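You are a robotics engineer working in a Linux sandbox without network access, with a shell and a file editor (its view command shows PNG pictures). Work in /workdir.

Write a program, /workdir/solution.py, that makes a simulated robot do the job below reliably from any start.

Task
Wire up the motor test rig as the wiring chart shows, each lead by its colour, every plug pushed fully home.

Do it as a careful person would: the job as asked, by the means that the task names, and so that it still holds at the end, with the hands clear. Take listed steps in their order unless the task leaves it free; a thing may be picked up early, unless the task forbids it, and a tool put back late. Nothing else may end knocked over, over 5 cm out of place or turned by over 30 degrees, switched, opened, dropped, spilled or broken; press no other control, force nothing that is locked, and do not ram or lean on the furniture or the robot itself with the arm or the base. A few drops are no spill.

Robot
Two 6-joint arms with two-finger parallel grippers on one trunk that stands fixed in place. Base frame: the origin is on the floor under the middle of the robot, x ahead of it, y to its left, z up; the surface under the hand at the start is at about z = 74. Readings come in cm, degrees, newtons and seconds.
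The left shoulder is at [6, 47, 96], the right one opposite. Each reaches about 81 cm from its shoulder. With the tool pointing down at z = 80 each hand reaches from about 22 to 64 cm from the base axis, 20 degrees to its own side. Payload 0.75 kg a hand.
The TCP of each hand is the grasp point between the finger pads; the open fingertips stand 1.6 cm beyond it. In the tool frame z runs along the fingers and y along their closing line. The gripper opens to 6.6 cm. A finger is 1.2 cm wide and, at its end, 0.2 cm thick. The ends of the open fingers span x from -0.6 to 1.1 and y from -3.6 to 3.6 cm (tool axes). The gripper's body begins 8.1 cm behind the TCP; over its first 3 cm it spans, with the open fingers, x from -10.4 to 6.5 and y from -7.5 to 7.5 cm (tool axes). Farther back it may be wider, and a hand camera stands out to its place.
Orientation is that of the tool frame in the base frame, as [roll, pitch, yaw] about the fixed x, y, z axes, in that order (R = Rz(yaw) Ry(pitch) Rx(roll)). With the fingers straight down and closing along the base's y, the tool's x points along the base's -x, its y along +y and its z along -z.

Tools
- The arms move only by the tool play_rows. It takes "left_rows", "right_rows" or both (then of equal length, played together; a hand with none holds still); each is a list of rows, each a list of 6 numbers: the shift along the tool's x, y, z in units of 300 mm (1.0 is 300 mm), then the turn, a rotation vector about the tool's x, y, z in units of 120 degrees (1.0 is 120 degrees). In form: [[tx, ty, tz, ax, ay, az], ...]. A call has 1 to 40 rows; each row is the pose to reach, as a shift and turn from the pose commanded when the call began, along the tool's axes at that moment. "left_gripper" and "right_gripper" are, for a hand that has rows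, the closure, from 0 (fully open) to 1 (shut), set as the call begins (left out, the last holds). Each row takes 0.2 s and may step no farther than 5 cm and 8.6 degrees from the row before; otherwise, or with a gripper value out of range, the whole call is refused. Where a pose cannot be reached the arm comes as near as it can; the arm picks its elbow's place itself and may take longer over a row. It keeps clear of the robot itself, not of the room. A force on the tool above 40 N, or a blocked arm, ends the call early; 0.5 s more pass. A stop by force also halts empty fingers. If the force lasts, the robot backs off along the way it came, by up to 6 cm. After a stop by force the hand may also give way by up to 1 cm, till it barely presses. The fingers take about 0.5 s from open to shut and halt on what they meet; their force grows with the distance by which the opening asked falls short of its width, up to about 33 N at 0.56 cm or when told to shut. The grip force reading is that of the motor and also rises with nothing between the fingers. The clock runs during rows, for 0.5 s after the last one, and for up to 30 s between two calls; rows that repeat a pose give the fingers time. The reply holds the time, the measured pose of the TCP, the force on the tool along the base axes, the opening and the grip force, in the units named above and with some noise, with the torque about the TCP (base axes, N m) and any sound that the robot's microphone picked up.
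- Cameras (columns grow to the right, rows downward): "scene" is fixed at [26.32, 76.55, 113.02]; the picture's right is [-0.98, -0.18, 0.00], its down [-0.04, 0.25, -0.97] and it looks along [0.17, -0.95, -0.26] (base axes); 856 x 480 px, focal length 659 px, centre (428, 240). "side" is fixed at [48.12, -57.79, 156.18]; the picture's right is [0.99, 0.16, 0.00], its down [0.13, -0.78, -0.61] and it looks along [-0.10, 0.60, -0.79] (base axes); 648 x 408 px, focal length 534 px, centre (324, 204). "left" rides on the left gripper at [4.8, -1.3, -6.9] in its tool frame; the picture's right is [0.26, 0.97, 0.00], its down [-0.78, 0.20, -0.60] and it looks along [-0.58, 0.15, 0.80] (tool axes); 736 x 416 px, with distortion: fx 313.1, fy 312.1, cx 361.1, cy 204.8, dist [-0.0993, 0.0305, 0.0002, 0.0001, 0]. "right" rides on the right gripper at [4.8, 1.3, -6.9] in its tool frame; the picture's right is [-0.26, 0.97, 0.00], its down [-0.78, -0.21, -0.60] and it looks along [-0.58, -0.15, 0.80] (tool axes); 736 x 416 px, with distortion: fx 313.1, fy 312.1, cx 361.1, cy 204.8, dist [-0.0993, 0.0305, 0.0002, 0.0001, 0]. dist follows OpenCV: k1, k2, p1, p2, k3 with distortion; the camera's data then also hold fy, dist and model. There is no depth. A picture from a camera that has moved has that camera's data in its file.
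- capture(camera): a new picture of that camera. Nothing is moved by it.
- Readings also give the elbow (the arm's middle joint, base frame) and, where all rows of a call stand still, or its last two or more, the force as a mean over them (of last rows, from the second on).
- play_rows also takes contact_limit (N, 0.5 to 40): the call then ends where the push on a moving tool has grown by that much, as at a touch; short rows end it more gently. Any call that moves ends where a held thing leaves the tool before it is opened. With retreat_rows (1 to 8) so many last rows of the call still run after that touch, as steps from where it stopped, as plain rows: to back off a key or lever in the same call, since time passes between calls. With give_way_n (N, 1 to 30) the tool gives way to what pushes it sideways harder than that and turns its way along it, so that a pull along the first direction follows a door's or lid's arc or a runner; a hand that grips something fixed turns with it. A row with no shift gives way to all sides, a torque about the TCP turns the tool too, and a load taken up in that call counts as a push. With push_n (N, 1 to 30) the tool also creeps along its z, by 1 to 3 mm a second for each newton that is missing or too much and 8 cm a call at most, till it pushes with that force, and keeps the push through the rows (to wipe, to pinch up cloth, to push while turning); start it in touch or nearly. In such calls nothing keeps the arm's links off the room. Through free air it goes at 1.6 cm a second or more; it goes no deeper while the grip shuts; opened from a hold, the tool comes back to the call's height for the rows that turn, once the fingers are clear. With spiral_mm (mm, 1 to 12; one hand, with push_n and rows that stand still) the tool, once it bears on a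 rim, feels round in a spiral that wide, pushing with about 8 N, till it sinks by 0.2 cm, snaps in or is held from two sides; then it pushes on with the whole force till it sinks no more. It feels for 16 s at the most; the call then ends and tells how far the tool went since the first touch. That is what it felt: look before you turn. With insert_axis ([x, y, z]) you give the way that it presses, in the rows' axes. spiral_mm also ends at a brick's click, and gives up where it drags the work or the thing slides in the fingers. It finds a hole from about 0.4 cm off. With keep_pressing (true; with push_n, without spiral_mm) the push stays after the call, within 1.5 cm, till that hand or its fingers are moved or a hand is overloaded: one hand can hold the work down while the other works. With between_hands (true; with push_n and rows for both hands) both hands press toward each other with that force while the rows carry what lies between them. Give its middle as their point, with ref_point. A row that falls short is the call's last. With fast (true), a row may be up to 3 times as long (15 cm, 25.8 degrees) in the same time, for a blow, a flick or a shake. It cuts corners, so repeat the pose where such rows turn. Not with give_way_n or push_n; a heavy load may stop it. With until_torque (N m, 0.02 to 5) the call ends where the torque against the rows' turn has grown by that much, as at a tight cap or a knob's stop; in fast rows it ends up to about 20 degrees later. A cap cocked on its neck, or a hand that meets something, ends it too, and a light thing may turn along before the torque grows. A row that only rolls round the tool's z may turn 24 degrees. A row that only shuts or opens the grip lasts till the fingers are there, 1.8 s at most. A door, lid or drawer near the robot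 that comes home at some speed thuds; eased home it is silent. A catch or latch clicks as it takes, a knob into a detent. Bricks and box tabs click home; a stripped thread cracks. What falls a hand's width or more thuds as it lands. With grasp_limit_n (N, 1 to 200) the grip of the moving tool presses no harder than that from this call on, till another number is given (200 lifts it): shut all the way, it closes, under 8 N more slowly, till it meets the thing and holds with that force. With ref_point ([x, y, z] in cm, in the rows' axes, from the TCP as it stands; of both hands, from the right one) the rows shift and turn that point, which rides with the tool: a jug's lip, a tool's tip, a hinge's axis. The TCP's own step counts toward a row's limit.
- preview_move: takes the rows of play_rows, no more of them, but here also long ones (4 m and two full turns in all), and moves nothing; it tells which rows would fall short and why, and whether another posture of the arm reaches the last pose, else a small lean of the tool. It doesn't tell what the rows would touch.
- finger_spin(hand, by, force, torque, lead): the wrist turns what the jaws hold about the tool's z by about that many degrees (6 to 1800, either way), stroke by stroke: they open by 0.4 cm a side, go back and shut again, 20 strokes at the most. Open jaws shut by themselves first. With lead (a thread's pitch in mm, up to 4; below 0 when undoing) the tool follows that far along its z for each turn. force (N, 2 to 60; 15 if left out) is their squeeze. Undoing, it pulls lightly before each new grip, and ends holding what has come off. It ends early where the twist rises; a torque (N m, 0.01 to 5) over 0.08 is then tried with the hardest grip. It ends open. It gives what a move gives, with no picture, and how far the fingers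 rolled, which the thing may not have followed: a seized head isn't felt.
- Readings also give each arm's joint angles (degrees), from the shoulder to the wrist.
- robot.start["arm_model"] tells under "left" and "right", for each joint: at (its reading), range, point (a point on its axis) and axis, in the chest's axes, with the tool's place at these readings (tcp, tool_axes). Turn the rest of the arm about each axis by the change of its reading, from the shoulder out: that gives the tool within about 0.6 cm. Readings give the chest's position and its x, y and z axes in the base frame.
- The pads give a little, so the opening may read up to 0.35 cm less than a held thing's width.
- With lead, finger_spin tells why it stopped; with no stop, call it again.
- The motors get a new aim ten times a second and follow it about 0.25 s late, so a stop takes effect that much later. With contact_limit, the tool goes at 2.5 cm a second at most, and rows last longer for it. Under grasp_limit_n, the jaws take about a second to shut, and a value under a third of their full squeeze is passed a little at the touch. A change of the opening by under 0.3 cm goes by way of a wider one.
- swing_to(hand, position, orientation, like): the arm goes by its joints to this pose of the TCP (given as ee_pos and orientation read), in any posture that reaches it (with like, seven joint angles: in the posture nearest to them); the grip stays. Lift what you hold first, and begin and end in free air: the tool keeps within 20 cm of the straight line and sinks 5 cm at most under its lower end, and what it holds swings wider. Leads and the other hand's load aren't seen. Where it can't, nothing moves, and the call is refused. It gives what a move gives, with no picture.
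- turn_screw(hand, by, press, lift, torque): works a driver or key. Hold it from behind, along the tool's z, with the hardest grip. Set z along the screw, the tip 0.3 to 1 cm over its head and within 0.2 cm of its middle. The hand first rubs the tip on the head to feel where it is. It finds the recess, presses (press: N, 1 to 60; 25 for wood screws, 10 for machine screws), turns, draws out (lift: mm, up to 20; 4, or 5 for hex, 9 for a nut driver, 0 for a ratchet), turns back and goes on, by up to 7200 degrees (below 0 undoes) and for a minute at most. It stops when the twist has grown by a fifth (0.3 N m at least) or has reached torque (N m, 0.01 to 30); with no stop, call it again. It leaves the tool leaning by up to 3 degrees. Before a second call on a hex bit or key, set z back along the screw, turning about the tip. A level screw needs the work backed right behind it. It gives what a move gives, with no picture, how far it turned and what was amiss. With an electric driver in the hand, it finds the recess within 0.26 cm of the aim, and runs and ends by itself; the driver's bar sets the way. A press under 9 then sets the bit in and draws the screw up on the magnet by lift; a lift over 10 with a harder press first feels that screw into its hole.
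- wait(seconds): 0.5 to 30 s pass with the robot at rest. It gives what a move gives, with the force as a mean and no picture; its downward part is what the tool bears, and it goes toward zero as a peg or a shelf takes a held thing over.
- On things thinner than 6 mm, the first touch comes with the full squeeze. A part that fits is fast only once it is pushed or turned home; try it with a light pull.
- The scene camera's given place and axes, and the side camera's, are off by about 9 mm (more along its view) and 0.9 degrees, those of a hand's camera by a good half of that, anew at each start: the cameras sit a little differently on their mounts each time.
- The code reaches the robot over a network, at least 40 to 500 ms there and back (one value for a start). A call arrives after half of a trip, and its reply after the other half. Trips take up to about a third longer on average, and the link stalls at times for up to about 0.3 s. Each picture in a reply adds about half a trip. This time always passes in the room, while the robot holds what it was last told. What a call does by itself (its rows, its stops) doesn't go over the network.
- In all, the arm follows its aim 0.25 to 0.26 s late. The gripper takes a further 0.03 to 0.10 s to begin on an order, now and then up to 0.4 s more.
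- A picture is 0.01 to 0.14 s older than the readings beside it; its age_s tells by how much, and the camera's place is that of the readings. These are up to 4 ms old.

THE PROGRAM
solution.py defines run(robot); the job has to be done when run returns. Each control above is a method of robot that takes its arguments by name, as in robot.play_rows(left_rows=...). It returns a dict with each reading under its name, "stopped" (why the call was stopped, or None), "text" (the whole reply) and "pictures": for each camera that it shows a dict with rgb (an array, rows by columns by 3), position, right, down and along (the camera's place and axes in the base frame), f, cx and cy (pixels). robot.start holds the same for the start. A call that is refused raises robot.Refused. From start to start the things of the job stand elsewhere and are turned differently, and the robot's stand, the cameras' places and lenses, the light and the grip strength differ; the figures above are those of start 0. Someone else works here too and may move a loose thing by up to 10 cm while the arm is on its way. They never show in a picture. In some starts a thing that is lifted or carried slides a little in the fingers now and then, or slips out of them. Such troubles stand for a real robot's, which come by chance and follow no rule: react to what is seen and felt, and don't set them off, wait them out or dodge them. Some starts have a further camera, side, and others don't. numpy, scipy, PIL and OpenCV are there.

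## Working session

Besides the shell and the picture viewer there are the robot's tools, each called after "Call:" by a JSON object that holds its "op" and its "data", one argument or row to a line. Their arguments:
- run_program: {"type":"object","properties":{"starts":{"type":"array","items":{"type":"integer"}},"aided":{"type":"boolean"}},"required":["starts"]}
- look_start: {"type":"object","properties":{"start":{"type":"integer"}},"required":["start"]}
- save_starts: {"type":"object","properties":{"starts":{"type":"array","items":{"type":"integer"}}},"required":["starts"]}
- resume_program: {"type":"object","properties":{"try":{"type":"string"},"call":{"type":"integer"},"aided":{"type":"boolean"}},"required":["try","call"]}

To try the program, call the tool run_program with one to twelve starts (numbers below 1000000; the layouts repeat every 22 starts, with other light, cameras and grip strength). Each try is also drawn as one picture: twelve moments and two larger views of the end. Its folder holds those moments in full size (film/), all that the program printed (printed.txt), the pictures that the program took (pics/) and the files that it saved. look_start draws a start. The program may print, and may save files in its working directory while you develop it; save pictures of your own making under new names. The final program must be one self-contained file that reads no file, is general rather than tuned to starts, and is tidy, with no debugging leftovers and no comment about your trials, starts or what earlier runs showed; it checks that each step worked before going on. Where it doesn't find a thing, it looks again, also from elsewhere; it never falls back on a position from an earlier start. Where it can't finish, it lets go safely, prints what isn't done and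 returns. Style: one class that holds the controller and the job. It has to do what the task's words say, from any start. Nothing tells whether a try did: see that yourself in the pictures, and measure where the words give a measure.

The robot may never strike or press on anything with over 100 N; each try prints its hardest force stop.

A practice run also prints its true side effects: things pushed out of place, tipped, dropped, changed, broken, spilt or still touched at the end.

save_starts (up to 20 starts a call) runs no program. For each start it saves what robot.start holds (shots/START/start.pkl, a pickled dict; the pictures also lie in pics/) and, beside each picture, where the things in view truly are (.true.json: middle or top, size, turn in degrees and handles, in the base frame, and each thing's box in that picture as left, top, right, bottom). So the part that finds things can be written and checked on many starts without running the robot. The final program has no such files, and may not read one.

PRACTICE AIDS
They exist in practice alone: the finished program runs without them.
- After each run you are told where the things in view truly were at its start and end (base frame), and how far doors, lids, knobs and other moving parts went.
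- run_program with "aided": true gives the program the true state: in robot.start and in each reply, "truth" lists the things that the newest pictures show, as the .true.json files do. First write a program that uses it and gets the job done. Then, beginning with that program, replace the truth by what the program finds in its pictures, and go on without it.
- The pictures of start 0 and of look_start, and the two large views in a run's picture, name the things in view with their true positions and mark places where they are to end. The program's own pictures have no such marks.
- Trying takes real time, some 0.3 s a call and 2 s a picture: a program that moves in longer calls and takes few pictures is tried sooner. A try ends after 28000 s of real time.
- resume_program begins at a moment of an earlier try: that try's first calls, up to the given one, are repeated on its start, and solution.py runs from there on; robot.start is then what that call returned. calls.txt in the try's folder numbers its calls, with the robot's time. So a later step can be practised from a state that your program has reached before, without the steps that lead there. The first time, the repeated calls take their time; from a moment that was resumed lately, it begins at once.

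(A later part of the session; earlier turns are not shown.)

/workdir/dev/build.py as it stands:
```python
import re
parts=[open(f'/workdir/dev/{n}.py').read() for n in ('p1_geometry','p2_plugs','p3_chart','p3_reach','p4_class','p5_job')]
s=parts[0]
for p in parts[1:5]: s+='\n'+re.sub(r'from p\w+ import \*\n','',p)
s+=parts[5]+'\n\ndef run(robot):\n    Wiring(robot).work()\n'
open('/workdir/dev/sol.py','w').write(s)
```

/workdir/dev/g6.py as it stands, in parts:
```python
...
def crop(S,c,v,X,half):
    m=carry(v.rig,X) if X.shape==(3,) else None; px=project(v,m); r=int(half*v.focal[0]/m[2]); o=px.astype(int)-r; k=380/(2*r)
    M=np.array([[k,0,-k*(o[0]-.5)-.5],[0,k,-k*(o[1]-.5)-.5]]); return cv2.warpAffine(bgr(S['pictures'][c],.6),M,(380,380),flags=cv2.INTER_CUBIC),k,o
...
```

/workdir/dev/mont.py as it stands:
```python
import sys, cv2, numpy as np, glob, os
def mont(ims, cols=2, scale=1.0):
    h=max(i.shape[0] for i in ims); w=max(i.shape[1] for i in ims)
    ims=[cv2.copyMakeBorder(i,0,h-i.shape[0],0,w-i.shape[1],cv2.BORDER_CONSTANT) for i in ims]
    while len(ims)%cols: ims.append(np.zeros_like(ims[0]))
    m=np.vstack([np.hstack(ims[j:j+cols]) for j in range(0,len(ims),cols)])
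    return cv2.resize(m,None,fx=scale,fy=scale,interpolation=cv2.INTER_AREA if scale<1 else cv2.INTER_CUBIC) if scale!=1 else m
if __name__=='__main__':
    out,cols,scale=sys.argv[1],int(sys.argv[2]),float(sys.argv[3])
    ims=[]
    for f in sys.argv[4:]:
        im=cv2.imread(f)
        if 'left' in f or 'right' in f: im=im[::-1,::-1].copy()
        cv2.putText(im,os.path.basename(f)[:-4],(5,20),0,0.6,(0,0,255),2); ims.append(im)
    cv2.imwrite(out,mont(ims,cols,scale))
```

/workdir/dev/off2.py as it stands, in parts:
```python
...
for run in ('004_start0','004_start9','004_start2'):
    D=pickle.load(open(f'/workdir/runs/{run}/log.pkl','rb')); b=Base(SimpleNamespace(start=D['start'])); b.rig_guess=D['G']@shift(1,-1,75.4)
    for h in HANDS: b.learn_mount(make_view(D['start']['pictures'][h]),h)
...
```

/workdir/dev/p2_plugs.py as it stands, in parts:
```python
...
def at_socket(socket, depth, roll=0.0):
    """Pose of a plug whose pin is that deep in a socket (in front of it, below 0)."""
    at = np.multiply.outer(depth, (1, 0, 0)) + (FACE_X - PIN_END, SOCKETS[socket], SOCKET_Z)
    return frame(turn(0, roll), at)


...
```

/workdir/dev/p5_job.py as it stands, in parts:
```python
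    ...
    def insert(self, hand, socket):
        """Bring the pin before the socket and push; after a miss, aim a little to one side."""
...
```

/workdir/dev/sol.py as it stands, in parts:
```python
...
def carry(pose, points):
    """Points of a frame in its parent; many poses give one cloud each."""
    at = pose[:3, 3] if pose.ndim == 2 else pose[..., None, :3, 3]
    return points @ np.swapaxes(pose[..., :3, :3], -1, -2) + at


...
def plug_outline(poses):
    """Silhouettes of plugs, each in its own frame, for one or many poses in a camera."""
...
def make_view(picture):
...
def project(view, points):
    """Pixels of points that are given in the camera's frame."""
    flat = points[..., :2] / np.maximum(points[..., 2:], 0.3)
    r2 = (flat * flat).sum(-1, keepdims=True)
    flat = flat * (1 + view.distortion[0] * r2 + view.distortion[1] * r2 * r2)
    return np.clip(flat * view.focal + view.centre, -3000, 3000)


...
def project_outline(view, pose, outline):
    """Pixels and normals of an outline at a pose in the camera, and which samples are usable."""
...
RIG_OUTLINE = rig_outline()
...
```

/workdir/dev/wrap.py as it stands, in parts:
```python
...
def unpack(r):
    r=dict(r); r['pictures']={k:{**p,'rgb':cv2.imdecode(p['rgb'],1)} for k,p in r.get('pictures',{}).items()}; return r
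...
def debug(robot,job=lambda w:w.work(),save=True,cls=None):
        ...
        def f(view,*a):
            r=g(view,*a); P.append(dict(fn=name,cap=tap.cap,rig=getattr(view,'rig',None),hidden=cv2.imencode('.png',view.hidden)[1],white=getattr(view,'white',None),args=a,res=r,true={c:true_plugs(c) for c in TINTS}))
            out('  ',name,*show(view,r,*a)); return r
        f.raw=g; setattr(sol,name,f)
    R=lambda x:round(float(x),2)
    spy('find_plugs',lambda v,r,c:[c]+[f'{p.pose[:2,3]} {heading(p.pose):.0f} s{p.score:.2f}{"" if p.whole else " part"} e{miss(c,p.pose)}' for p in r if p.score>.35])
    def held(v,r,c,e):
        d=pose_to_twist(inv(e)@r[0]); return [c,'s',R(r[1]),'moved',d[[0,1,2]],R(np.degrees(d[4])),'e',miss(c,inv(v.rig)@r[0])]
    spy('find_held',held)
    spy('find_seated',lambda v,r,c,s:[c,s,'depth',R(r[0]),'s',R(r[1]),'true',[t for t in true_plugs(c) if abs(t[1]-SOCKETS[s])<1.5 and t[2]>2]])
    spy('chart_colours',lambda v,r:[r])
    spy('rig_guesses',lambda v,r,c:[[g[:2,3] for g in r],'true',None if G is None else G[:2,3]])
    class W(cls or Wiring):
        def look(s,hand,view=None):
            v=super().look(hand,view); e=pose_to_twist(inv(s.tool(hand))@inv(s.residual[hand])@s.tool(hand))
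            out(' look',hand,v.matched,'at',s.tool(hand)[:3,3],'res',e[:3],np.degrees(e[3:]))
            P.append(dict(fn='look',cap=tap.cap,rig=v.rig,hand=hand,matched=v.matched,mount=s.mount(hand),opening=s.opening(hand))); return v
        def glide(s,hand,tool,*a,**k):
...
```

```bash
cd /workdir && cut -c1-260 runs/009_start0/debug.txt; cut -c1-200 runs/009_start11/debug.txt; ls runs/009_start0/pics/*.png | tr '\n' ' '; python3 dev/mont.py v/a.jpg 3 0.7 $(ls runs/009_start0/pics/*.png | tail -n +5)
```

```text
[2]    rig_guesses [array([42.47, -1.41])] true [48.1  -8.53]
[2]  look left 416 at [-21.88  48.41  29.96] res [ 0.03 -0.01  0.01] [-0.03 -0.04  0.03]
[4]  travel left [-14.91  19.81  21.35] err [-0.93 -1.   -0.26] q [-64. -71.  93.  24.  48. -47.]
[5]  look left 300 at [-16.68  18.26  20.47] res [ 0.03 -0.04  0.03] [-0.34 -0.17  0.25]
[6]  travel left [-5.79 12.87 18.28] err [ 0.21  0.07 -0.5 ] q [-53. -40.  46.  10.  77. -36.]
[7]  look left 232 at [-5.56 13.25 17.73] res [-0.05 -0.04  0.01] [-0.18 -0.13  0.02]
[8]  travel left [-5.8  17.96 11.38] err [-0.07 -0.17  0.21] q [-56. -46.  72.  32.  56. -78.]
[9]  look left 239 at [-5.9  17.81 11.65] res [-0.01 -0.02  0.04] [-0.11 -0.03  0.01]
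[10]  travel left [-3.15 10.21 11.38] err [-0.05  0.03 -0.2 ] q [-50. -39.  60.   0.  45.   9.]
[11]  look left 365 at [-3.23 10.08 11.14] res [ 0.05  0.07 -0.01] [-0.18  0.15 -0.04]
[13]  travel right [-14.91 -19.81  21.35] err [-0.08  0.07 -0.32] q [ 38. -98. 121.  -8.  43.  18.]
[14]  look right 274 at [-15.41 -20.72  20.88] res [0.05 0.07 0.03] [ 0.14 -0.13  0.02]
[15]  travel right [ -5.74 -10.82  18.28] err [ 0.23 -0.11 -0.65] q [ 41. -63.  84.  -8.  60.  44.]
[16]  look right 177 at [ -5.67 -11.07  17.24] res [-0.04  0.05 -0.04] [-0.09  0.04 -0.  ]
[17]  travel right [ -5.8  -17.96  11.38] err [-0.01  0.17  0.16] q [ 39. -68. 107. -32.  35.  72.]
[18]  look right 230 at [ -5.8  -17.65  11.51] res [ 0.02 -0.02 -0.03] [0.27 0.2  0.14]
[19]  travel right [ -3.15 -10.21  11.38] err [ 0.05  0.07 -0.18] q [ 33. -60.  96.  17.  30. -36.]
[20]  look right 414 at [-3.46 -9.93 11.06] res [-0.07 -0.14 -0.04] [ 0.23 -0.06  0.03]
[21]  travel right [-9.02 -3.6  39.66] err [-0.06 -0.23  0.1 ] q [ 66. -75.  74. -53.  70.  74.]
[22]  look right 0 at [-9.02 -3.83 39.79] res [-0.  0.  0.] [-0.  0.  0.]
[22]    chart_colours {'black': ['motor -', 'supply -'], 'red': ['supply +', 'ammeter IN'], 'yellow': ['ammeter OUT', 'motor +'], 'green': ['voltmeter +', 'motor S+'], 'blue': ['motor S-', 'voltmeter -']}
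[23]  travel right [-13.1    1.18  18.54] err [ 0.16 -0.11 -0.26] q [ 57. -55.  69.  -7.  70.  59.]
[24]  look right 223 at [-12.95   1.04  18.3 ] res [0.   0.02 0.01] [-0.02 -0.03 -0.06]
[24]    find_plugs black [-3.75  6.21] -92 s0.68 e[-0.07  0.18 -0.01] [-7.3   6.22] -93 s0.67 e[-0.03  0.29 -0.01]
[24]    find_plugs red [-10.67   6.23] -93 s0.80 e[ 0.01  0.3  -0.01] [-11.    10.62] -92 s0.40 part e[-0.32  4.69 -0.01]
[24]    find_plugs yellow [-14.31  -5.63] 89 s0.81 e[-0.    0.04 -0.01] [-10.69  -5.64] 91 s0.80 e[-0.1   0.03 -0.01]
[24]    find_plugs green [-7.32 -5.64] 91 s0.83 e[-0.03  0.03 -0.01] [-3.74 -5.61] 93 s0.82 e[-0.07  0.06 -0.01] [ -3.55 -11.68] 82 s0.45 part e[ 0.21 -6.01 -0.01]
[24]    find_plugs blue [-0.38 -5.62] 94 s0.81 e[-0.12 -0.05 -0.01] [ 3.14 -5.63] 94 s0.79 e[-0.2  -0.06 -0.01] [ -0.36 -26.25] -75 s0.65 e[  0.07 -21.67  -0.01] [ -0.46 -24.62] 79 s0.42 part e[ -0.07 -19.06  -0.01]
[24] rig [-0.54 -0.75 -0.09 -0.01 -0.06 -0.28] [array([ 0.58, -0.04, -0.04, -3.94, -0.41, -1.12]), array([-0.65,  0.1 ,  0.25,  0.09,  1.74,  0.54])]
[2]    rig_guesses [] true [ 42.01 -16.63]
[5]    rig_guesses [array([ 37.18, -19.99])] true [ 42.01 -16.63]
[5]  look right 564 at [-17.62 -22.18  29.44] res [0.01 0.   0.  ] [ 0.01 -0.01 -0.01]
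[7]  travel left [-14.91  19.81  21.35] err [-0.97 -0.69  0.11] q [-79. -62.  80.  26.  60. -68.]
[8]  look left 376 at [-17.9   18.44  21.39] res [-0.02  0.06 -0.03] [ 0.1   0.07 -0.01]
[9]  travel left [-7.3  13.27 17.54] err [-0.18 -0.   -0.03] q [-64. -37.  41.   9.  78. -58.]
[10]  look left 249 at [-7.65 13.37 17.22] res [-0.07 -0.02 -0.04] [0.06 0.   0.  ]
[11]  travel left [-5.8  17.96 11.38] err [ 0.    0.1  -0.24] q [-65. -39.  59.  23.  68. -92.]
[12]  look left 218 at [-5.87 18.11 11.1 ] res [-0.07 -0.04 -0.02] [ 0.06  0.05 -0.05]
[13]  travel left [-3.15 10.21 11.38] err [ 0.1  -0.19  0.26] q [-59. -35.  50.   1.  50. -13.]
[14]  look left 402 at [-2.98  9.91 11.67] res [ 0.03  0.02 -0.03] [ 0.04  0.11 -0.1 ]
[16]  travel right [-14.91 -19.81  21.35] err [-0.24 -0.11 -0.26] q [  23. -116.  135.    2.   47.  -10.]
[17]  look right 264 at [-15.37 -19.72  20.92] res [ 0.01 -0.04 -0.01] [ 0.16 -0.11 -0.11]
[18]  travel right [ -5.74 -10.82  18.28] err [ 0.13 -0.05 -0.12] q [ 35. -79. 105.  -8.  56.  31.]
[19]  look right 215 at [ -5.69 -10.96  17.99] res [-0.03  0.01 -0.03] [ 0.07 -0.05 -0.05]
[20]  travel right [ -5.8  -17.96  11.38] err [0.13 0.12 0.39] q [ 30. -81. 126. -35.  28.  62.]
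[21]  look right 252 at [ -5.62 -17.85  11.69] res [-0.03  0.01 -0.05] [ 0.11  0.14 -0.04]
[22]  travel right [ -3.15 -10.21  11.38] err [-0.09  0.04 -0.4 ] q [ 25. -72. 115.  27.  30. -59.]
[23]  look right 318 at [ -3.36 -10.    11.02] res [ 0.01 -0.08 -0.01] [0.   0.14 0.1 ]
[24]  travel right [-9.02 -3.6  39.66] err [-0.27 -0.18  0.02] q [ 68. -96.  96. -54.  70.  72.]
[25]  look right 0 at [-9.17 -3.77 39.69] res [0. 0. 0.] [-0. -0.  0.]
[25]    chart_colours {'black': ['supply -', 'motor -'], 'red': ['ammeter IN', 'supply +'], 'yellow': ['ammeter OUT', 'motor +'], 'green': ['voltmeter +', 'motor S+'], 'blue': ['motor S-', 'voltmeter 
[26]  travel right [-13.1    1.18  18.54] err [ 0.19 -0.15 -0.39] q [ 57. -73.  96.  -9.  62.  54.]
[27]  look right 210 at [-12.91   1.08  18.15] res [ 0.   -0.03  0.01] [ 0.12 -0.04 -0.07]
[27]    find_plugs black [-3.78  6.16] -89 s0.84 part e[-0.04  0.13 -0.01] [-7.3   6.25] -94 s0.67 e[-0.1   0.23 -0.01]
[27]    find_plugs red [-10.67   6.25] -93 s0.80 e[ 0.04  0.15 -0.01]
[27]    find_plugs yellow [-10.68  -5.63] 90 s0.82 e[ 0.01 -0.11 -0.01] [-14.29  -5.62] 89 s0.81 e[ 0.12 -0.1  -0.01]
[27]    find_plugs green [-3.74 -5.61] 91 s0.83 e[-0.07 -0.02 -0.01] [-7.33 -5.62] 92 s0.83 e[ 0.04 -0.03 -0.01]
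[27]    find_plugs blue [ 3.13 -5.61] 93 s0.81 e[-0.12 -0.07 -0.01] [-0.41 -5.62] 94 s0.81 e[-0.06 -0.06 -0.01] [ -0.5 -26.1] -78 s0.53 part e[ -0.02 -21.53  -0.01]
[27] rig [-0.26  0.09 -0.3  -0.01 -0.04  0.08] [array([-1.57,  0.59, -0.03,  3.77, -0.91,  2.56]), array([ 0.05,  0.75, -0.29,  1.14, -0.54,  3.53])]
runs/009_start0/pics/000_left.png runs/009_start0/pics/000_right.png runs/009_start0/pics/000_scene.png runs/009_start0/pics/000_side.png runs/009_start0/pics/002_left.png runs/009_start0/pics/006_left.png runs/009_start0/pics/009_left.png runs/009_start0/pics/011_left.png runs/009_start0/pics/014_left.png runs/009_start0/pics/018_right.png runs/009_start0/pics/021_right.png runs/009_start0/pics/023_right.png runs/009_start0/pics/026_right.png runs/009_start0/pics/029_right.png runs/009_start0/pics/031_right.png 
```

View /workdir/v/a.jpg

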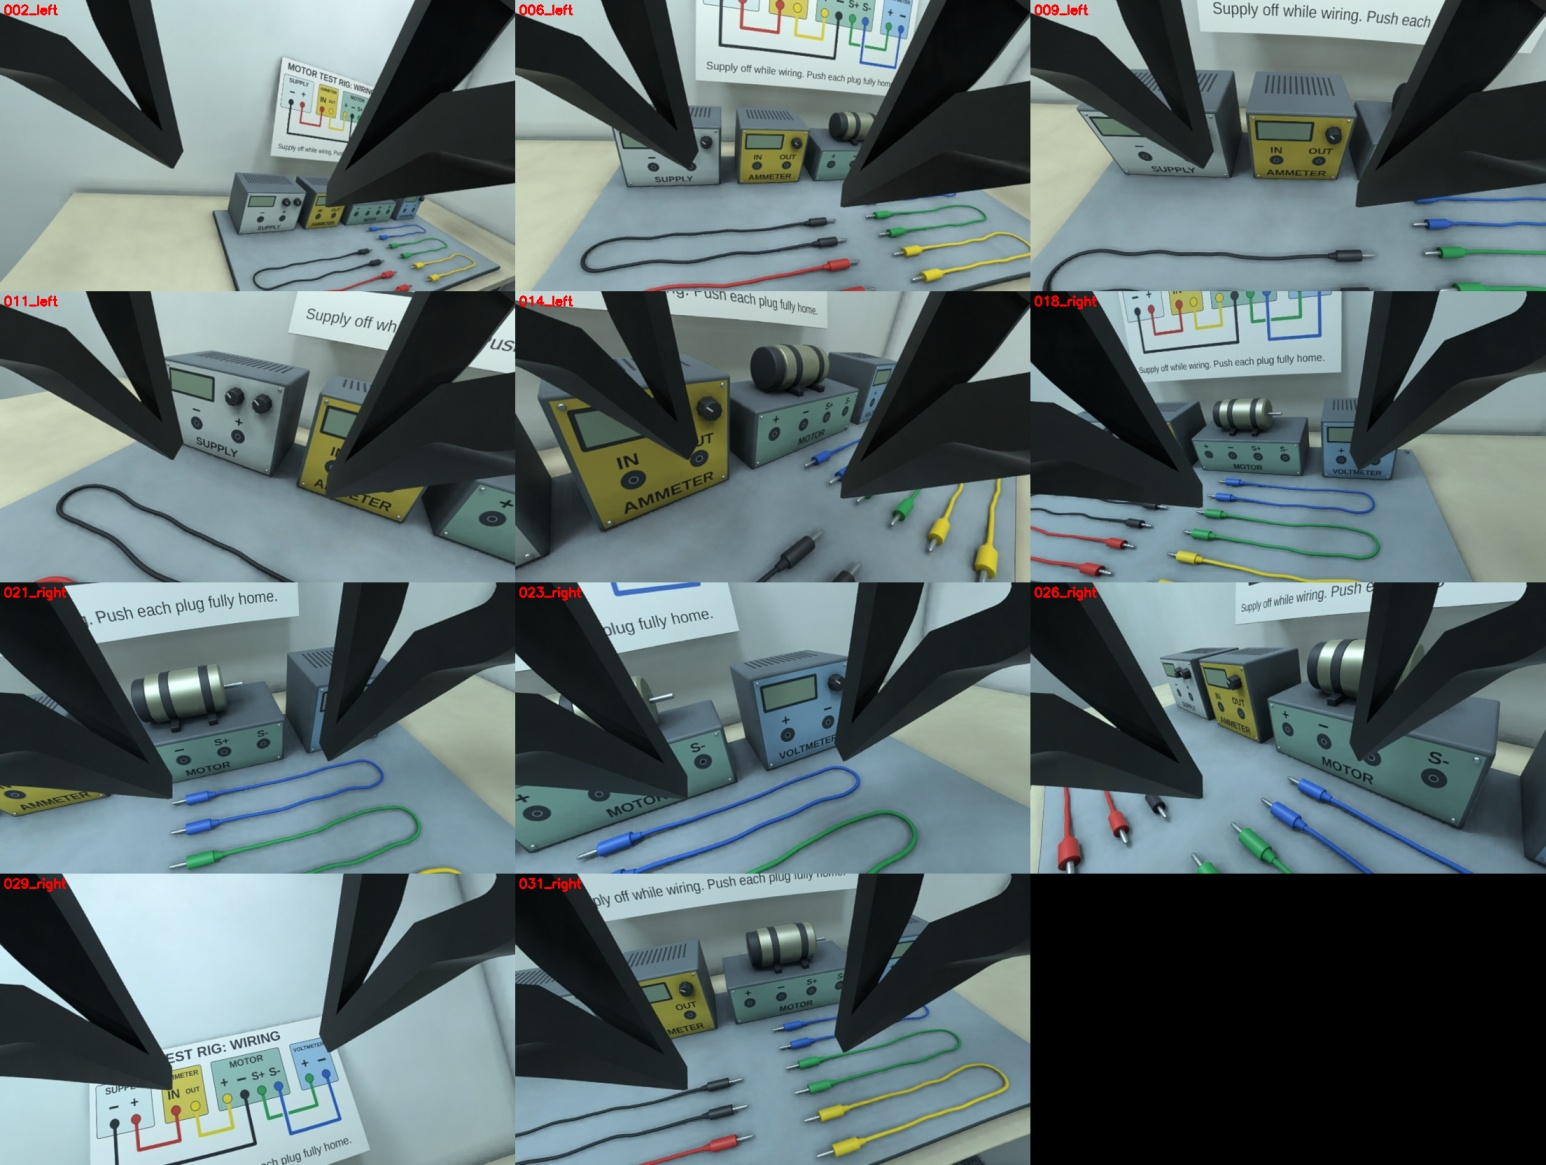

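```bash
cd /workdir && sed -i 's/^LOOKOUTS = .*/LOOKOUTS = [(28, 36, 105, 46, 44), (27, 20, 104, 20, 40), (28, 42, 104, 15, 40), (27, 8, 104, 35, 30)]/' dev/p4_class.py && python3 dev/build.py && cat > solution.py <<'E'
import sys; sys.path.insert(0,'/workdir/dev')
import wrap
def run(robot):
    wrap.debug(robot)
E
```

```text
(no output)
```

Call:
{"op": "run_program", "data": {
  "starts": [0],
  "aided": true
}}

```text
start 0: the program ran to its end; ended at 421 s after 256 calls; force stops 1, the hardest at 40 N; side effects: rig yellow lead b is still touched; picture: runs/010_start0/film.png
truly, at the start (base frame, cm): red test lead middle [35.6, 10.3, 75.7]; red plug middle [33.8, -3.1, 76.0], turned 180.0 degrees; red plug middle [37.4, -3.1, 76.0], turned 1.0 degrees; yellow test lead middle [35.7, -27.1, 75.7]; yellow plug middle [33.8, -13.7, 76.0], turned 0.0 degrees; yellow plug middle [37.5, -13.7, 76.0], turned 180.0 degrees; black test lead middle [42.6, 13.4, 75.6]; black plug middle [40.8, -3.1, 76.0], turned 0.0 degrees; black plug middle [44.4, -3.0, 76.0], turned 0.0 degrees; green test lead middle [42.7, -27.0, 75.7]; green plug middle [40.8, -13.7, 76.0], turned 177.0 degrees; green plug middle [44.4, -13.7, 76.0], turned 180.0 degrees; blue test lead middle [49.7, -27.0, 75.7]; blue plug middle [47.8, -13.6, 76.0], turned 180.0 degrees; blue plug middle [51.4, -13.6, 76.0], turned 179.0 degrees; motor test rig middle [48.1, -8.3, 81.0], turned -90.0 degrees
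truly, at the end (base frame, cm): red test lead middle [35.6, 10.3, 75.7]; red plug middle [33.8, -3.1, 76.0], turned 180.0 degrees; red plug middle [37.4, -3.1, 76.0], turned 7.0 degrees; yellow test lead middle [42.8, -20.2, 76.3]; yellow plug middle [33.5, -13.5, 76.0], turned -4.0 degrees; yellow plug middle [52.1, -8.3, 78.6], turned 90.0 degrees; black test lead middle [43.3, 17.3, 76.2]; black plug middle [44.3, -5.5, 76.0], turned -122.0 degrees; black plug middle [53.8, 21.5, 79.4], turned -90.0 degrees; green test lead middle [42.7, -27.0, 75.7]; green plug middle [40.9, -13.7, 76.0], turned 5.0 degrees; green plug middle [44.5, -13.6, 76.0], turned 2.0 degrees; blue test lead middle [49.7, -27.0, 75.7]; blue plug middle [47.9, -13.6, 76.0], turned 179.0 degrees; blue plug middle [51.5, -13.6, 76.0], turned 109.0 degrees; motor test rig middle [48.1, -8.3, 81.0], turned -90.0 degrees
blue lead: the plug is not where it was
blue lead: the plug is not where it was
blue lead: the plug is not where it was
blue lead: the plug is not where it was
blue lead: the plug is not where it was
blue lead: the plug is not where it was
blue lead: the plug is not where it was
blue lead: the plug is not where it was
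blue lead: the plug is not where it was
blue lead: the plug is not where it was
black lead: the plug did not go into motor -
black lead: the plug is not where it was
black lead: the plug is not where it was
black lead: the plug is not where it was
black lead: the plug is not where it was
black lead: the plug is not where it was
black lead: the plug is not where it was
black lead: the plug is not where it was
black lead: the plug is not where it was
green lead: the plug is not where it was
green lead: the plug is not where it was
green lead: the plug is not where it was
green lead: the plug is not where it was
green lead: the plug is not where it was
green lead: the plug is not where it was
green lead: the plug is not where it was
green lead: the plug is not where it was
green lead: the plug is not where it was
green lead: the plug is not where it was
red lead: the plug is not where it was
red lead: the plug is not where it was
red lead: the plug is not where it was
red lead: the plug is not where it was
red lead: the plug is not where it was
red lead: the plug is not where it was
red lead: the plug is not where it was
red lead: the plug is not where it was
red lead: the plug is not where it was
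red lead: the plug is not where it was
 1199, in work
    self.wire(colour)
    ~~~~~~~~~^^^^^^^^
  File "/workdir/dev/sol.py", line 1184, in wire
    self.connect(colour)
    ~~~~~~~~~~~~^^^^^^^^
  File "/workdir/dev/sol.py", line 1164, in connect
    self.insert(hand, socket)
    ~~~~~~~~~~~^^^^^^^^^^^^^^
  File "/workdir/dev/sol.py", line 1117, in insert
    self.glide(hand, aim(-STAND_OFF))
                     ~~~^^^^^^^^^^^^
  File "/workdir/dev/sol.py", line 1106, in aim
    return shift(0, *offsets[0]) @ at_socket(socket, depth, roll) @ inv(self.held.pose)
                     ~~~~~~~^^^
IndexError: list index out of range

calls 256 clock 421.3 real 954
```

```bash
cd /workdir && cut -c1-200 runs/010_start0/debug.txt | sed -n '24,60p'; grep -n 'PLAN\|PUSH' runs/010_start0/debug.txt | cut -c1-150 | awk 'NR%2==1'
```

```text
[24]    find_plugs black [-7.3   6.22] -92 s0.67 e[-0.01  0.29 -0.01] [-3.75  6.21] -91 s0.66 e[-0.05  0.18 -0.01]
[24]    find_plugs red [-10.67   6.22] -93 s0.80 e[ 0.    0.29 -0.01] [-11.01  10.66] -92 s0.40 part e[-0.33  4.73 -0.01]
[24]    find_plugs yellow [-10.68  -5.65] 90 s0.81 e[-0.09  0.02 -0.01] [-14.29  -5.63] 91 s0.80 e[-0.01  0.04 -0.01]
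[24]    find_plugs green [-7.32 -5.64] 91 s0.83 e[-0.03  0.03 -0.01] [-3.75 -5.62] 92 s0.82 e[-0.07  0.05 -0.01]
[24]    find_plugs blue [ 3.12 -5.64] 94 s0.80 e[-0.22 -0.07 -0.02] [-0.39 -5.63] 91 s0.80 e[-0.1  -0.06 -0.01] [ -0.33 -26.41] -70 s0.63 part e[  0.14 -21.8   -0.01] [ -0.49 -24.64] 79 s0.41 part e[ 
[24] PLAN voltmeter - right from [ 3.12 -5.64] 94 pitch 35 skew,roll [-15. -15.] spot None
[25]  travel right [ 2.75 -5.98  6.69] err [ 0.24  0.01 -0.  ] q [  30.  -46.   87.   53.   20. -100.]
[26]  look right 281 at [ 2.8  -5.86  6.52] res [-0.04 -0.15 -0.05] [0.25 0.05 0.07]
[26]    find_plugs blue [ 3.28 -5.43] 90 s0.78 part e[-0.02  0.14 -0.01] [-0.36 -5.38] -93 s0.63 part e[-0.08 -0.81 -0.01]
[26] RECOVER RuntimeError('the plug is not where it was')
[26] PLAN voltmeter - right from [ 3.12 -5.64] 94 pitch 35 skew,roll [-15. -15.] spot None
[27]  travel right [ 2.75 -5.98  6.69] err [-0.14 -0.05 -0.08] q [ 30. -46.  88.  52.  20. -99.]
[28]  look right 289 at [ 2.61 -6.    6.63] res [-0.   -0.09 -0.03] [0.15 0.07 0.04]
[28]    find_plugs blue [ 3.3  -5.43] 92 s0.81 part e[-0.02  0.14 -0.01] [-0.32 -5.38] -89 s0.66 part e[-0.01 -0.81 -0.01]
[28] RECOVER RuntimeError('the plug is not where it was')
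[28] PLAN voltmeter - right from [ 3.12 -5.64] 94 pitch 35 skew,roll [-15. -15.] spot None
[29]  travel right [ 2.75 -5.98  6.69] err [0.15 0.23 0.46] q [  30.  -46.   88.   53.   20. -101.]
[30]  look right 281 at [ 2.89 -5.77  7.12] res [-0.03 -0.08 -0.03] [0.13 0.03 0.04]
[30]    find_plugs blue [ 3.24 -5.5 ] -92 s0.67 part e[-0.08 -0.93 -0.01] [-0.34 -5.44] -91 s0.52 part e[-0.05 -0.87 -0.01]
[30] RECOVER RuntimeError('the plug is not where it was')
[30] PLAN voltmeter - right from [ 3.12 -5.64] 94 pitch 35 skew,roll [-15. -15.] spot None
[31]  travel right [ 2.75 -5.98  6.69] err [-0.2  -0.26 -0.22] q [ 30. -46.  89.  52.  20. -99.]
[32]  look right 293 at [ 2.57 -6.23  6.47] res [-0.02 -0.05 -0.03] [ 0.1  -0.03  0.06]
[32]    find_plugs blue [ 3.31 -5.53] 91 s0.91 part e[ 0.    0.04 -0.01] [-0.3  -5.39] -89 s0.73 part e[ 0.01 -0.82 -0.01]
[32] RECOVER RuntimeError('the plug is not where it was')
[32] PLAN voltmeter - right from [ 3.12 -5.64] 94 pitch 35 skew,roll [-15. -15.] spot None
[33]  travel right [ 2.75 -5.98  6.69] err [0.12 0.09 0.08] q [  30.  -46.   88.   52.   20. -100.]
[34]  look right 283 at [ 2.89 -5.88  6.79] res [-0.   -0.02 -0.01] [0.07 0.03 0.11]
[34]    find_plugs blue [ 3.27 -5.5 ] -90 s0.76 part e[-0.03 -0.93 -0.01] [-0.33 -5.42] -90 s0.59 part e[-0.03 -0.85 -0.01]
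[34] RECOVER RuntimeError('the plug is not where it was')
[34] PLAN voltmeter - right from [ 3.12 -5.64] 94 pitch 35 skew,roll [-15. -15.] spot None
[35]  travel right [ 2.75 -5.98  6.69] err [-0.01 -0.05 -0.17] q [ 30. -46.  88.  52.  20. -99.]
[36]  look right 293 at [ 2.75 -6.03  6.52] res [-0.   -0.02 -0.01] [ 0.03 -0.05  0.06]
[36]    find_plugs blue [ 3.28 -5.46] -90 s0.83 part e[-0.02 -0.89 -0.01] [-0.3  -5.39] -89 s0.67 part e[ 0.01 -0.82 -0.01]
[36] RECOVER RuntimeError('the plug is not where it was')
[36] PLAN voltmeter - right from [ 3.12 -5.64] 94 pitch 35 skew,roll [-15. -15.] spot None
[37]  travel right [ 2.75 -5.98  6.69] err [-0.02 -0.15 -0.16] q [ 30. -46.  88.  51.  20. -99.]
29:[24] PLAN voltmeter - right from [ 3.12 -5.64] 94 pitch 35 skew,roll [-15. -15.] spot None
39:[28] PLAN voltmeter - right from [ 3.12 -5.64] 94 pitch 35 skew,roll [-15. -15.] spot None
49:[32] PLAN voltmeter - right from [ 3.12 -5.64] 94 pitch 35 skew,roll [-15. -15.] spot None
59:[36] PLAN voltmeter - right from [ 3.12 -5.64] 94 pitch 35 skew,roll [-15. -15.] spot None
69:[40] PLAN voltmeter - right from [ 3.12 -5.64] 94 pitch 35 skew,roll [-15. -15.] spot None
79:[44] PLAN supply - left from [-3.75  6.21] -91 pitch 28 skew,roll [-0.  0.] spot None
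120:[74] PLAN motor - right from [-7.17  6.49] -93 pitch 20 skew,roll [10. 15.] spot None
149:[95] PLAN motor - right from [-4.3   3.46] -28 pitch 28 skew,roll [-0.  0.] spot None
159:[99] PLAN motor - right from [-4.3   3.46] -28 pitch 28 skew,roll [-0.  0.] spot None
169:[103] PLAN motor - right from [-4.3   3.46] -28 pitch 28 skew,roll [-0.  0.] spot None
179:[107] PLAN motor - right from [-4.3   3.46] -28 pitch 28 skew,roll [-0.  0.] spot None
190:[111] PLAN voltmeter + right from [-3.75 -5.62] 92 pitch 28 skew,roll [-0.  0.] spot None
200:[115] PLAN voltmeter + right from [-3.75 -5.62] 92 pitch 28 skew,roll [-0.  0.] spot None
210:[119] PLAN motor S+ right from [-3.71 -5.45] -91 pitch 28 skew,roll [-0.  5.] spot None
222:[125] PLAN voltmeter + right from [-3.68 -5.51] 90 pitch 28 skew,roll [-0.  0.] spot None
232:[129] PLAN voltmeter + right from [-3.68 -5.51] 90 pitch 28 skew,roll [-0.  0.] spot None
242:[134] PLAN supply + left from [-10.67   6.22] -93 pitch 35 skew,roll [-0.  0.] spot None
252:[138] PLAN supply + left from [-10.67   6.22] -93 pitch 35 skew,roll [-0.  0.] spot None
262:[142] PLAN supply + left from [-10.67   6.22] -93 pitch 35 skew,roll [-0.  0.] spot None
272:[146] PLAN supply + left from [-10.67   6.22] -93 pitch 35 skew,roll [-0.  0.] spot None
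282:[150] PLAN supply + left from [-10.67   6.22] -93 pitch 35 skew,roll [-0.  0.] spot None
319:[176]  PUSH motor + False
367:[211]  PUSH motor + False
409:[241]  PUSH motor + False
```

```bash
cd /workdir && cat > dev/show.py <<'E'
"""show.py run cap... : draws the perception results of these captures (log index as printed)."""
import sys; sys.path.insert(0,'/workdir/dev')
from wrap import *
from mont import mont
def load(run): return pickle.load(open(f'/workdir/runs/{run}/log.pkl','rb'))
def pic(D,cap): return list(unpack(D['log'][cap][2])['pictures'].values())[0]
def view_of(D,e):
    v=make_view(pic(D,e['cap'])); v.rig=e['rig']; v.hidden=cv2.imdecode(e['hidden'],0); v.white=e['white']; return v
def bgr(p,g=.7): return (255*(p['rgb']/255.)**g).astype('u1')[...,::-1].copy()
def dots(im,px,col,k=1):
    for p in px: cv2.circle(im,tuple(int(x) for x in (p*k+(k-1)/2)*16),10 if k==1 else 20,col,-1,cv2.LINE_AA,4)
def draw_plug(im,v,P,col=(255,0,255),k=1):
    dots(im,project(v,carry(P,plug_outline(P)[:,0])),col,k); dots(im,project(v,carry(P,np.linspace((2.3,0,0),(3.1,0,0),3))),(0,0,255),k)
def draw(D,cap,k=1,crop=None):
    p=pic(D,cap); v=make_view(p); im=cv2.resize(bgr(p),None,fx=k,fy=k,interpolation=cv2.INTER_CUBIC)
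    for e in D['P']:
        if e['cap']!=cap: continue
        if e['fn']=='look':
            px,_,ok=project_outline(v,e['rig'],RIG_OUTLINE); dots(im,px[ok],(0,255,0),k)
        if e['fn']=='find_plugs':
            for r in e['res']:
                if r.score>.35: draw_plug(im,v,e['rig']@r.pose,k=k)
        if e['fn']=='find_held': draw_plug(im,v,e['res'][0],k=k)
        if e['fn']=='find_seated': draw_plug(im,v,e['rig']@at_socket(e['args'][1],e['res'][0]),k=k)
    im=im[::-1,::-1].copy()
    if crop: im=im[crop[1]*k:crop[3]*k,crop[0]*k:crop[2]*k].copy()
    cv2.putText(im,str(cap+1),(5,18),0,.6,(0,255,255),2); return im
if __name__=='__main__':
    D=load(sys.argv[1]); a=sys.argv[2:]
    if a[0]=='z': cv2.imwrite('/workdir/v/a.jpg',mont([draw(D,int(c)-1,2,(255,150,475,380)) for c in a[1:]],4))
    else: cv2.imwrite('/workdir/v/a.jpg',mont([draw(D,int(c)-1) for c in a],2))
E
grep -n 'find_plugs' runs/010_start0/debug.txt | cut -c1-180 | sed -n '6,60p' | awk 'NR%3==1'
```

```text
32:[26]    find_plugs blue [ 3.28 -5.43] 90 s0.78 part e[-0.02  0.14 -0.01] [-0.36 -5.38] -93 s0.63 part e[-0.08 -0.81 -0.01]
47:[32]    find_plugs blue [ 3.31 -5.53] 91 s0.91 part e[ 0.    0.04 -0.01] [-0.3  -5.39] -89 s0.73 part e[ 0.01 -0.82 -0.01]
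62:[38]    find_plugs blue [ 3.3  -5.45] 92 s0.88 part e[-0.01  0.12 -0.01] [-0.34 -5.38] -92 s0.68 part e[-0.06 -0.81 -0.01]
77:[44]    find_plugs blue [ 3.3  -5.46] -89 s0.82 part e[ 0.01 -0.89 -0.01] [-0.29 -5.4 ] -88 s0.67 part e[ 0.03 -0.83 -0.01]
123:[77]    find_plugs black [-7.3   6.18] -89 s0.77 e[ 0.01  0.25 -0.01] [-3.89 -5.34] -83 s0.39 e[  3.47 -11.27  -0.01]
147:[95]    find_plugs black [-4.29  3.49] -27 s0.88 part e[-0.05  0.24 -0.01]
162:[101]    find_plugs black [-4.34  3.51] -28 s0.97 part e[-0.09  0.25 -0.01]
177:[107]    find_plugs black [-4.24  3.45] -27 s0.88 part e[ 0.01  0.2  -0.01]
193:[113]    find_plugs green [-3.68 -5.52] 92 s0.94 part e[ 0.01  0.15 -0.01] [-7.32 -5.36] 93 s0.71 part e[-0.04  0.31 -0.01]
208:[119]    find_plugs green [-7.32 -5.37] 91 s0.78 part e[-0.03  0.3  -0.01] [-3.71 -5.45] -91 s0.77 e[-0.01 -0.78 -0.01]
225:[127]    find_plugs green [-3.68 -5.52] 93 s0.88 part e[-0.    0.15 -0.01] [-7.33 -5.34] 88 s0.71 part e[-0.01  0.33 -0.01]
240:[134]    find_plugs red [-10.55   6.49] -89 s0.83 part e[ 0.16  0.56 -0.01] [-14.08   6.38] 90 s0.76 part e[ 0.22  1.45 -0.01]
255:[140]    find_plugs red [-10.56   6.48] -91 s0.97 part e[ 0.14  0.55 -0.01] [-14.08   6.37] 90 s0.79 part e[ 0.22  1.44 -0.01]
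270:[146]    find_plugs red [-10.53   6.34] 91 s0.81 part e[ 0.16  1.41 -0.01] [-14.04   6.33] 88 s0.70 part e[ 0.28  1.4  -0.01]
285:[152]    find_plugs red [-10.52   6.4 ] -92 s0.94 part e[ 0.17  0.47 -0.01] [-14.06   6.34] 88 s0.77 part e[ 0.25  1.41 -0.01]
```

```bash
cd /workdir && python3 dev/show.py 010_start0 26 77 95 113 134 47; cut -c1-170 runs/010_start0/debug.txt | sed -n '79,148p'
```

```text
[44] PLAN supply - left from [-3.75  6.21] -91 pitch 28 skew,roll [-0.  0.] spot None
[46]  travel left [-3.74  6.48  6.75] err [-0.93 -1.02 -1.15] q [-49. -25.  46. -19.  52.  56.]
[47]  look left 120 at [-4.78  5.64  5.67] res [-0.03  0.11  0.1 ] [-0.15  0.07 -0.47]
[47]    find_plugs black [-3.55  6.33] -90 s0.79 e[ 0.15  0.3  -0.01] [-7.2   6.34] -89 s0.73 part e[ 0.11  0.41 -0.01] [-14.    -4.03] -94 s0.38 part e[-6.73 -9.95 -0.01
[48]  glide [-3.55  6.61  5.05] err [-0.1   0.12 -0.53]
[49]  glide [-3.55  6.61  3.55] err [ 0.28 -0.13  0.39]
[50]  look left 156 at [-3.4   6.31  3.92] res [0.08 0.18 0.  ] [-0.16  0.1  -0.27]
[50]    find_plugs black [-3.67  6.23] -89 s0.76 e[ 0.04  0.2  -0.01] [-7.17  6.49] -93 s0.70 e[ 0.11  0.56 -0.01] [-13.66   6.3 ] 87 s0.44 part e[-6.33  1.37 -0.01] [-0.
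[51]  glide [-3.67  6.5   2.55] err [-0.23  0.13 -0.16]
[52]  glide [-3.67  6.5   1.75] err [ 0.07 -0.06  0.08]
[53]  fingers 1.04 33.2
[54]  glide [-3.48  6.43  6.92] err [-0.06  0.16 -0.16]
[55]  look left 150 at [-3.49  6.54  6.74] res [ 0.08  0.1  -0.03] [-0.11  0.12  0.05]
[55]    find_held black s 0.81 moved [-0.11 -0.    0.07] 1.11 e [0.01 0.3  0.05]
[55]   via [array([-3.5,  6.5,  8.7])]
[56]  travel left [-1.73 30.1   5.08] err [-0.13 -0.46  0.21] q [-41. -51.  98.  47.  27. -75.]
[57]  look left 92 at [-1.8  29.66  5.19] res [-0.08  0.05 -0.08] [-0.07 -0.08 -0.08]
[57]    find_held black s 0.89 moved [-0.05 -0.01  0.02] -0.47 e [-0.12  0.09 -0.06]
[58]  glide [ 0.13 30.11  5.06] err [-0.06 -0.02 -0.12]
[59]  glide [ 1.23 30.11  5.06] err [0.06 0.04 0.06]
[60]  look left 59 at [ 1.28 30.19  5.09] res [-0.08  0.02 -0.1 ] [-0.01 -0.1  -0.05]
[60]    find_held black s 0.86 moved [-0.   -0.01  0.02] 0.57 e [-0.15  0.04  0.04]
[61]  glide [ 1.92 30.13  5.04] err [-0.07  0.04 -0.05]
[62]  glide [ 2.42 30.13  5.04] err [ 0.03 -0.04 -0.01]
[63]  look left 76 at [ 2.45 30.07  5.05] res [-0.07  0.02 -0.07] [ 0.02 -0.06 -0.08]
[63]    find_held black s 0.87 moved [-0.04 -0.01 -0.01] 0.62 e [-0.22  0.1  -0.01]
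[64]  glide [ 2.95 30.13  5.05] err [-0.05  0.04 -0.06]
[64]  push from [-0.45  0.04 -0.06] F0 [-10.9   6.6   4.7] q [-37. -46.  88.  42.  29. -67.]
[65]    pin [ 0.18 -0.03 -0.01] dF [ 1.3 -1.6 -0.6] |F| 11.57
[66]    pin [ 0.58 -0.05  0.  ] dF [-3.71  2.89 -1.49] |F| 17.71
[67]    pin [ 0.96 -0.07 -0.02] dF [-2.59 -1.41  1.01] |F| 15.55
[68]    pin [ 1.11 -0.06 -0.02] dF [-12.31   3.66   0.22] |F| 25.85
[69]    pin [ 1.3  -0.08  0.02] dF [-12.61   1.86  -1.07] |F| 25.25
[70]    >> None snap
[70]    pin [ 1.58 -0.09  0.02] dF [-16.61   4.24   0.23] |F| 29.98
[71]    pin [ 1.58 -0.08  0.03] dF [ 13.93 -11.66  -3.52] |F| 6.04
[71]  PUSH supply - True
[72]  fingers 2.24 0.0
[73]  glide [ 2.79 30.15  8.99] err [-0.07  0.06  0.08]
[74]  look left 111 at [ 2.72 30.29  9.07] res [-0.05 -0.05 -0.06] [ 0.05 -0.08 -0.04]
[74]    find_seated black supply - depth 1.8 s 0.67 true [array([ 5.6 , 30.03,  4.  ])]
[74] PLAN motor - right from [-7.17  6.49] -93 pitch 20 skew,roll [10. 15.] spot None
[76]  travel right [-7.48  6.58  6.72] err [-0.38  0.53 -1.56] q [ 62. -18.  30. -25.  84. 149.]
[77]  look right 37 at [-7.91  7.01  5.16] res [0.07 0.05 0.  ] [-0.04  0.1  -0.14]
[77]    find_plugs black [-7.3   6.18] -89 s0.77 e[ 0.01  0.25 -0.01] [-3.89 -5.34] -83 s0.39 e[  3.47 -11.27  -0.01]
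[78]  glide [-7.62  6.24  5.02] err [-0.06 -0.21 -0.49]
[79]  glide [-7.62  6.24  3.52] err [-0.02 -0.17  0.05]
[80]  look right 50 at [-7.6   6.18  3.56] res [-0.03 -0.    0.01] [ 0.01 -0.06 -0.02]
[80]    find_plugs black [-7.28  6.34] -89 s0.73 e[ 0.03  0.41 -0.01] [-7.19  8.85] 81 s0.51 part e[ 0.19  3.92 -0.01] [-3.9  -4.67] -86 s0.38 e[  3.44 -10.6   -0.01]
[81]  glide [-7.6   6.4   2.52] err [0.22 0.31 0.33]
[82]  glide [-7.6   6.4   1.72] err [-0.02 -0.03  0.29]
[83]  fingers 1.06 33.1
[84]  glide [-7.59  6.39  6.88] err [-0.24 -0.05 -0.56]
[85]  look right 54 at [-7.85  6.24  6.31] res [ 0.06  0.03 -0.02] [-0.04  0.07 -0.1 ]
[85]    find_held black s 0.84 moved [ 0.1  -0.   -0.02] -4.66 e [ 0.14  0.08 -0.07]
[85] RECOVER RuntimeError('the plug did not go into motor -')
[86]  travel right [-4.07  4.    7.17] err [-0.12 -0.16  0.01] q [ 53. -35.  58. -14.  56.  58.]
[87]  look right 85 at [-4.16  3.96  7.19] res [ 0.02 -0.04 -0.  ] [0.19 0.05 0.04]
[88]  glide [-4.07  4.    4.67] err [ 0.14 -0.2   0.15]
[89]  glide [-4.07  4.    3.17] err [-0.05  0.1   0.13]
[90]  glide [-4.07  4.    2.17] err [-0.09 -0.04 -0.16]
[91]  fingers 2.54 0.7
[92]  glide [-4.07  4.    7.17] err [0.13 0.17 0.03]
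[93]  look right 85 at [-3.95  4.17  7.21] res [ 0.01 -0.04  0.01] [0.13 0.02 0.  ]
[93]    find_plugs black [-4.3   3.46] -28 s0.77 e[-0.05  0.19 -0.01]
[93] PLAN motor - right from [-4.3   3.46] -28 pitch 28 skew,roll [-0.  0.] spot None
[94]  travel right [-4.54  3.59  6.75] err [-0.04  0.12  0.32] q [ 58. -31.  53. -30.  66.  97.]
[95]  look right 114 at [-4.58  3.68  7.08] res [ 0.   -0.01  0.01] [ 0.1   0.   -0.04]
[95]    find_plugs black [-4.29  3.49] -27 s0.88 part e[-0.05  0.24 -0.01]
[95] RECOVER RuntimeError('the plug is not where it was')
```

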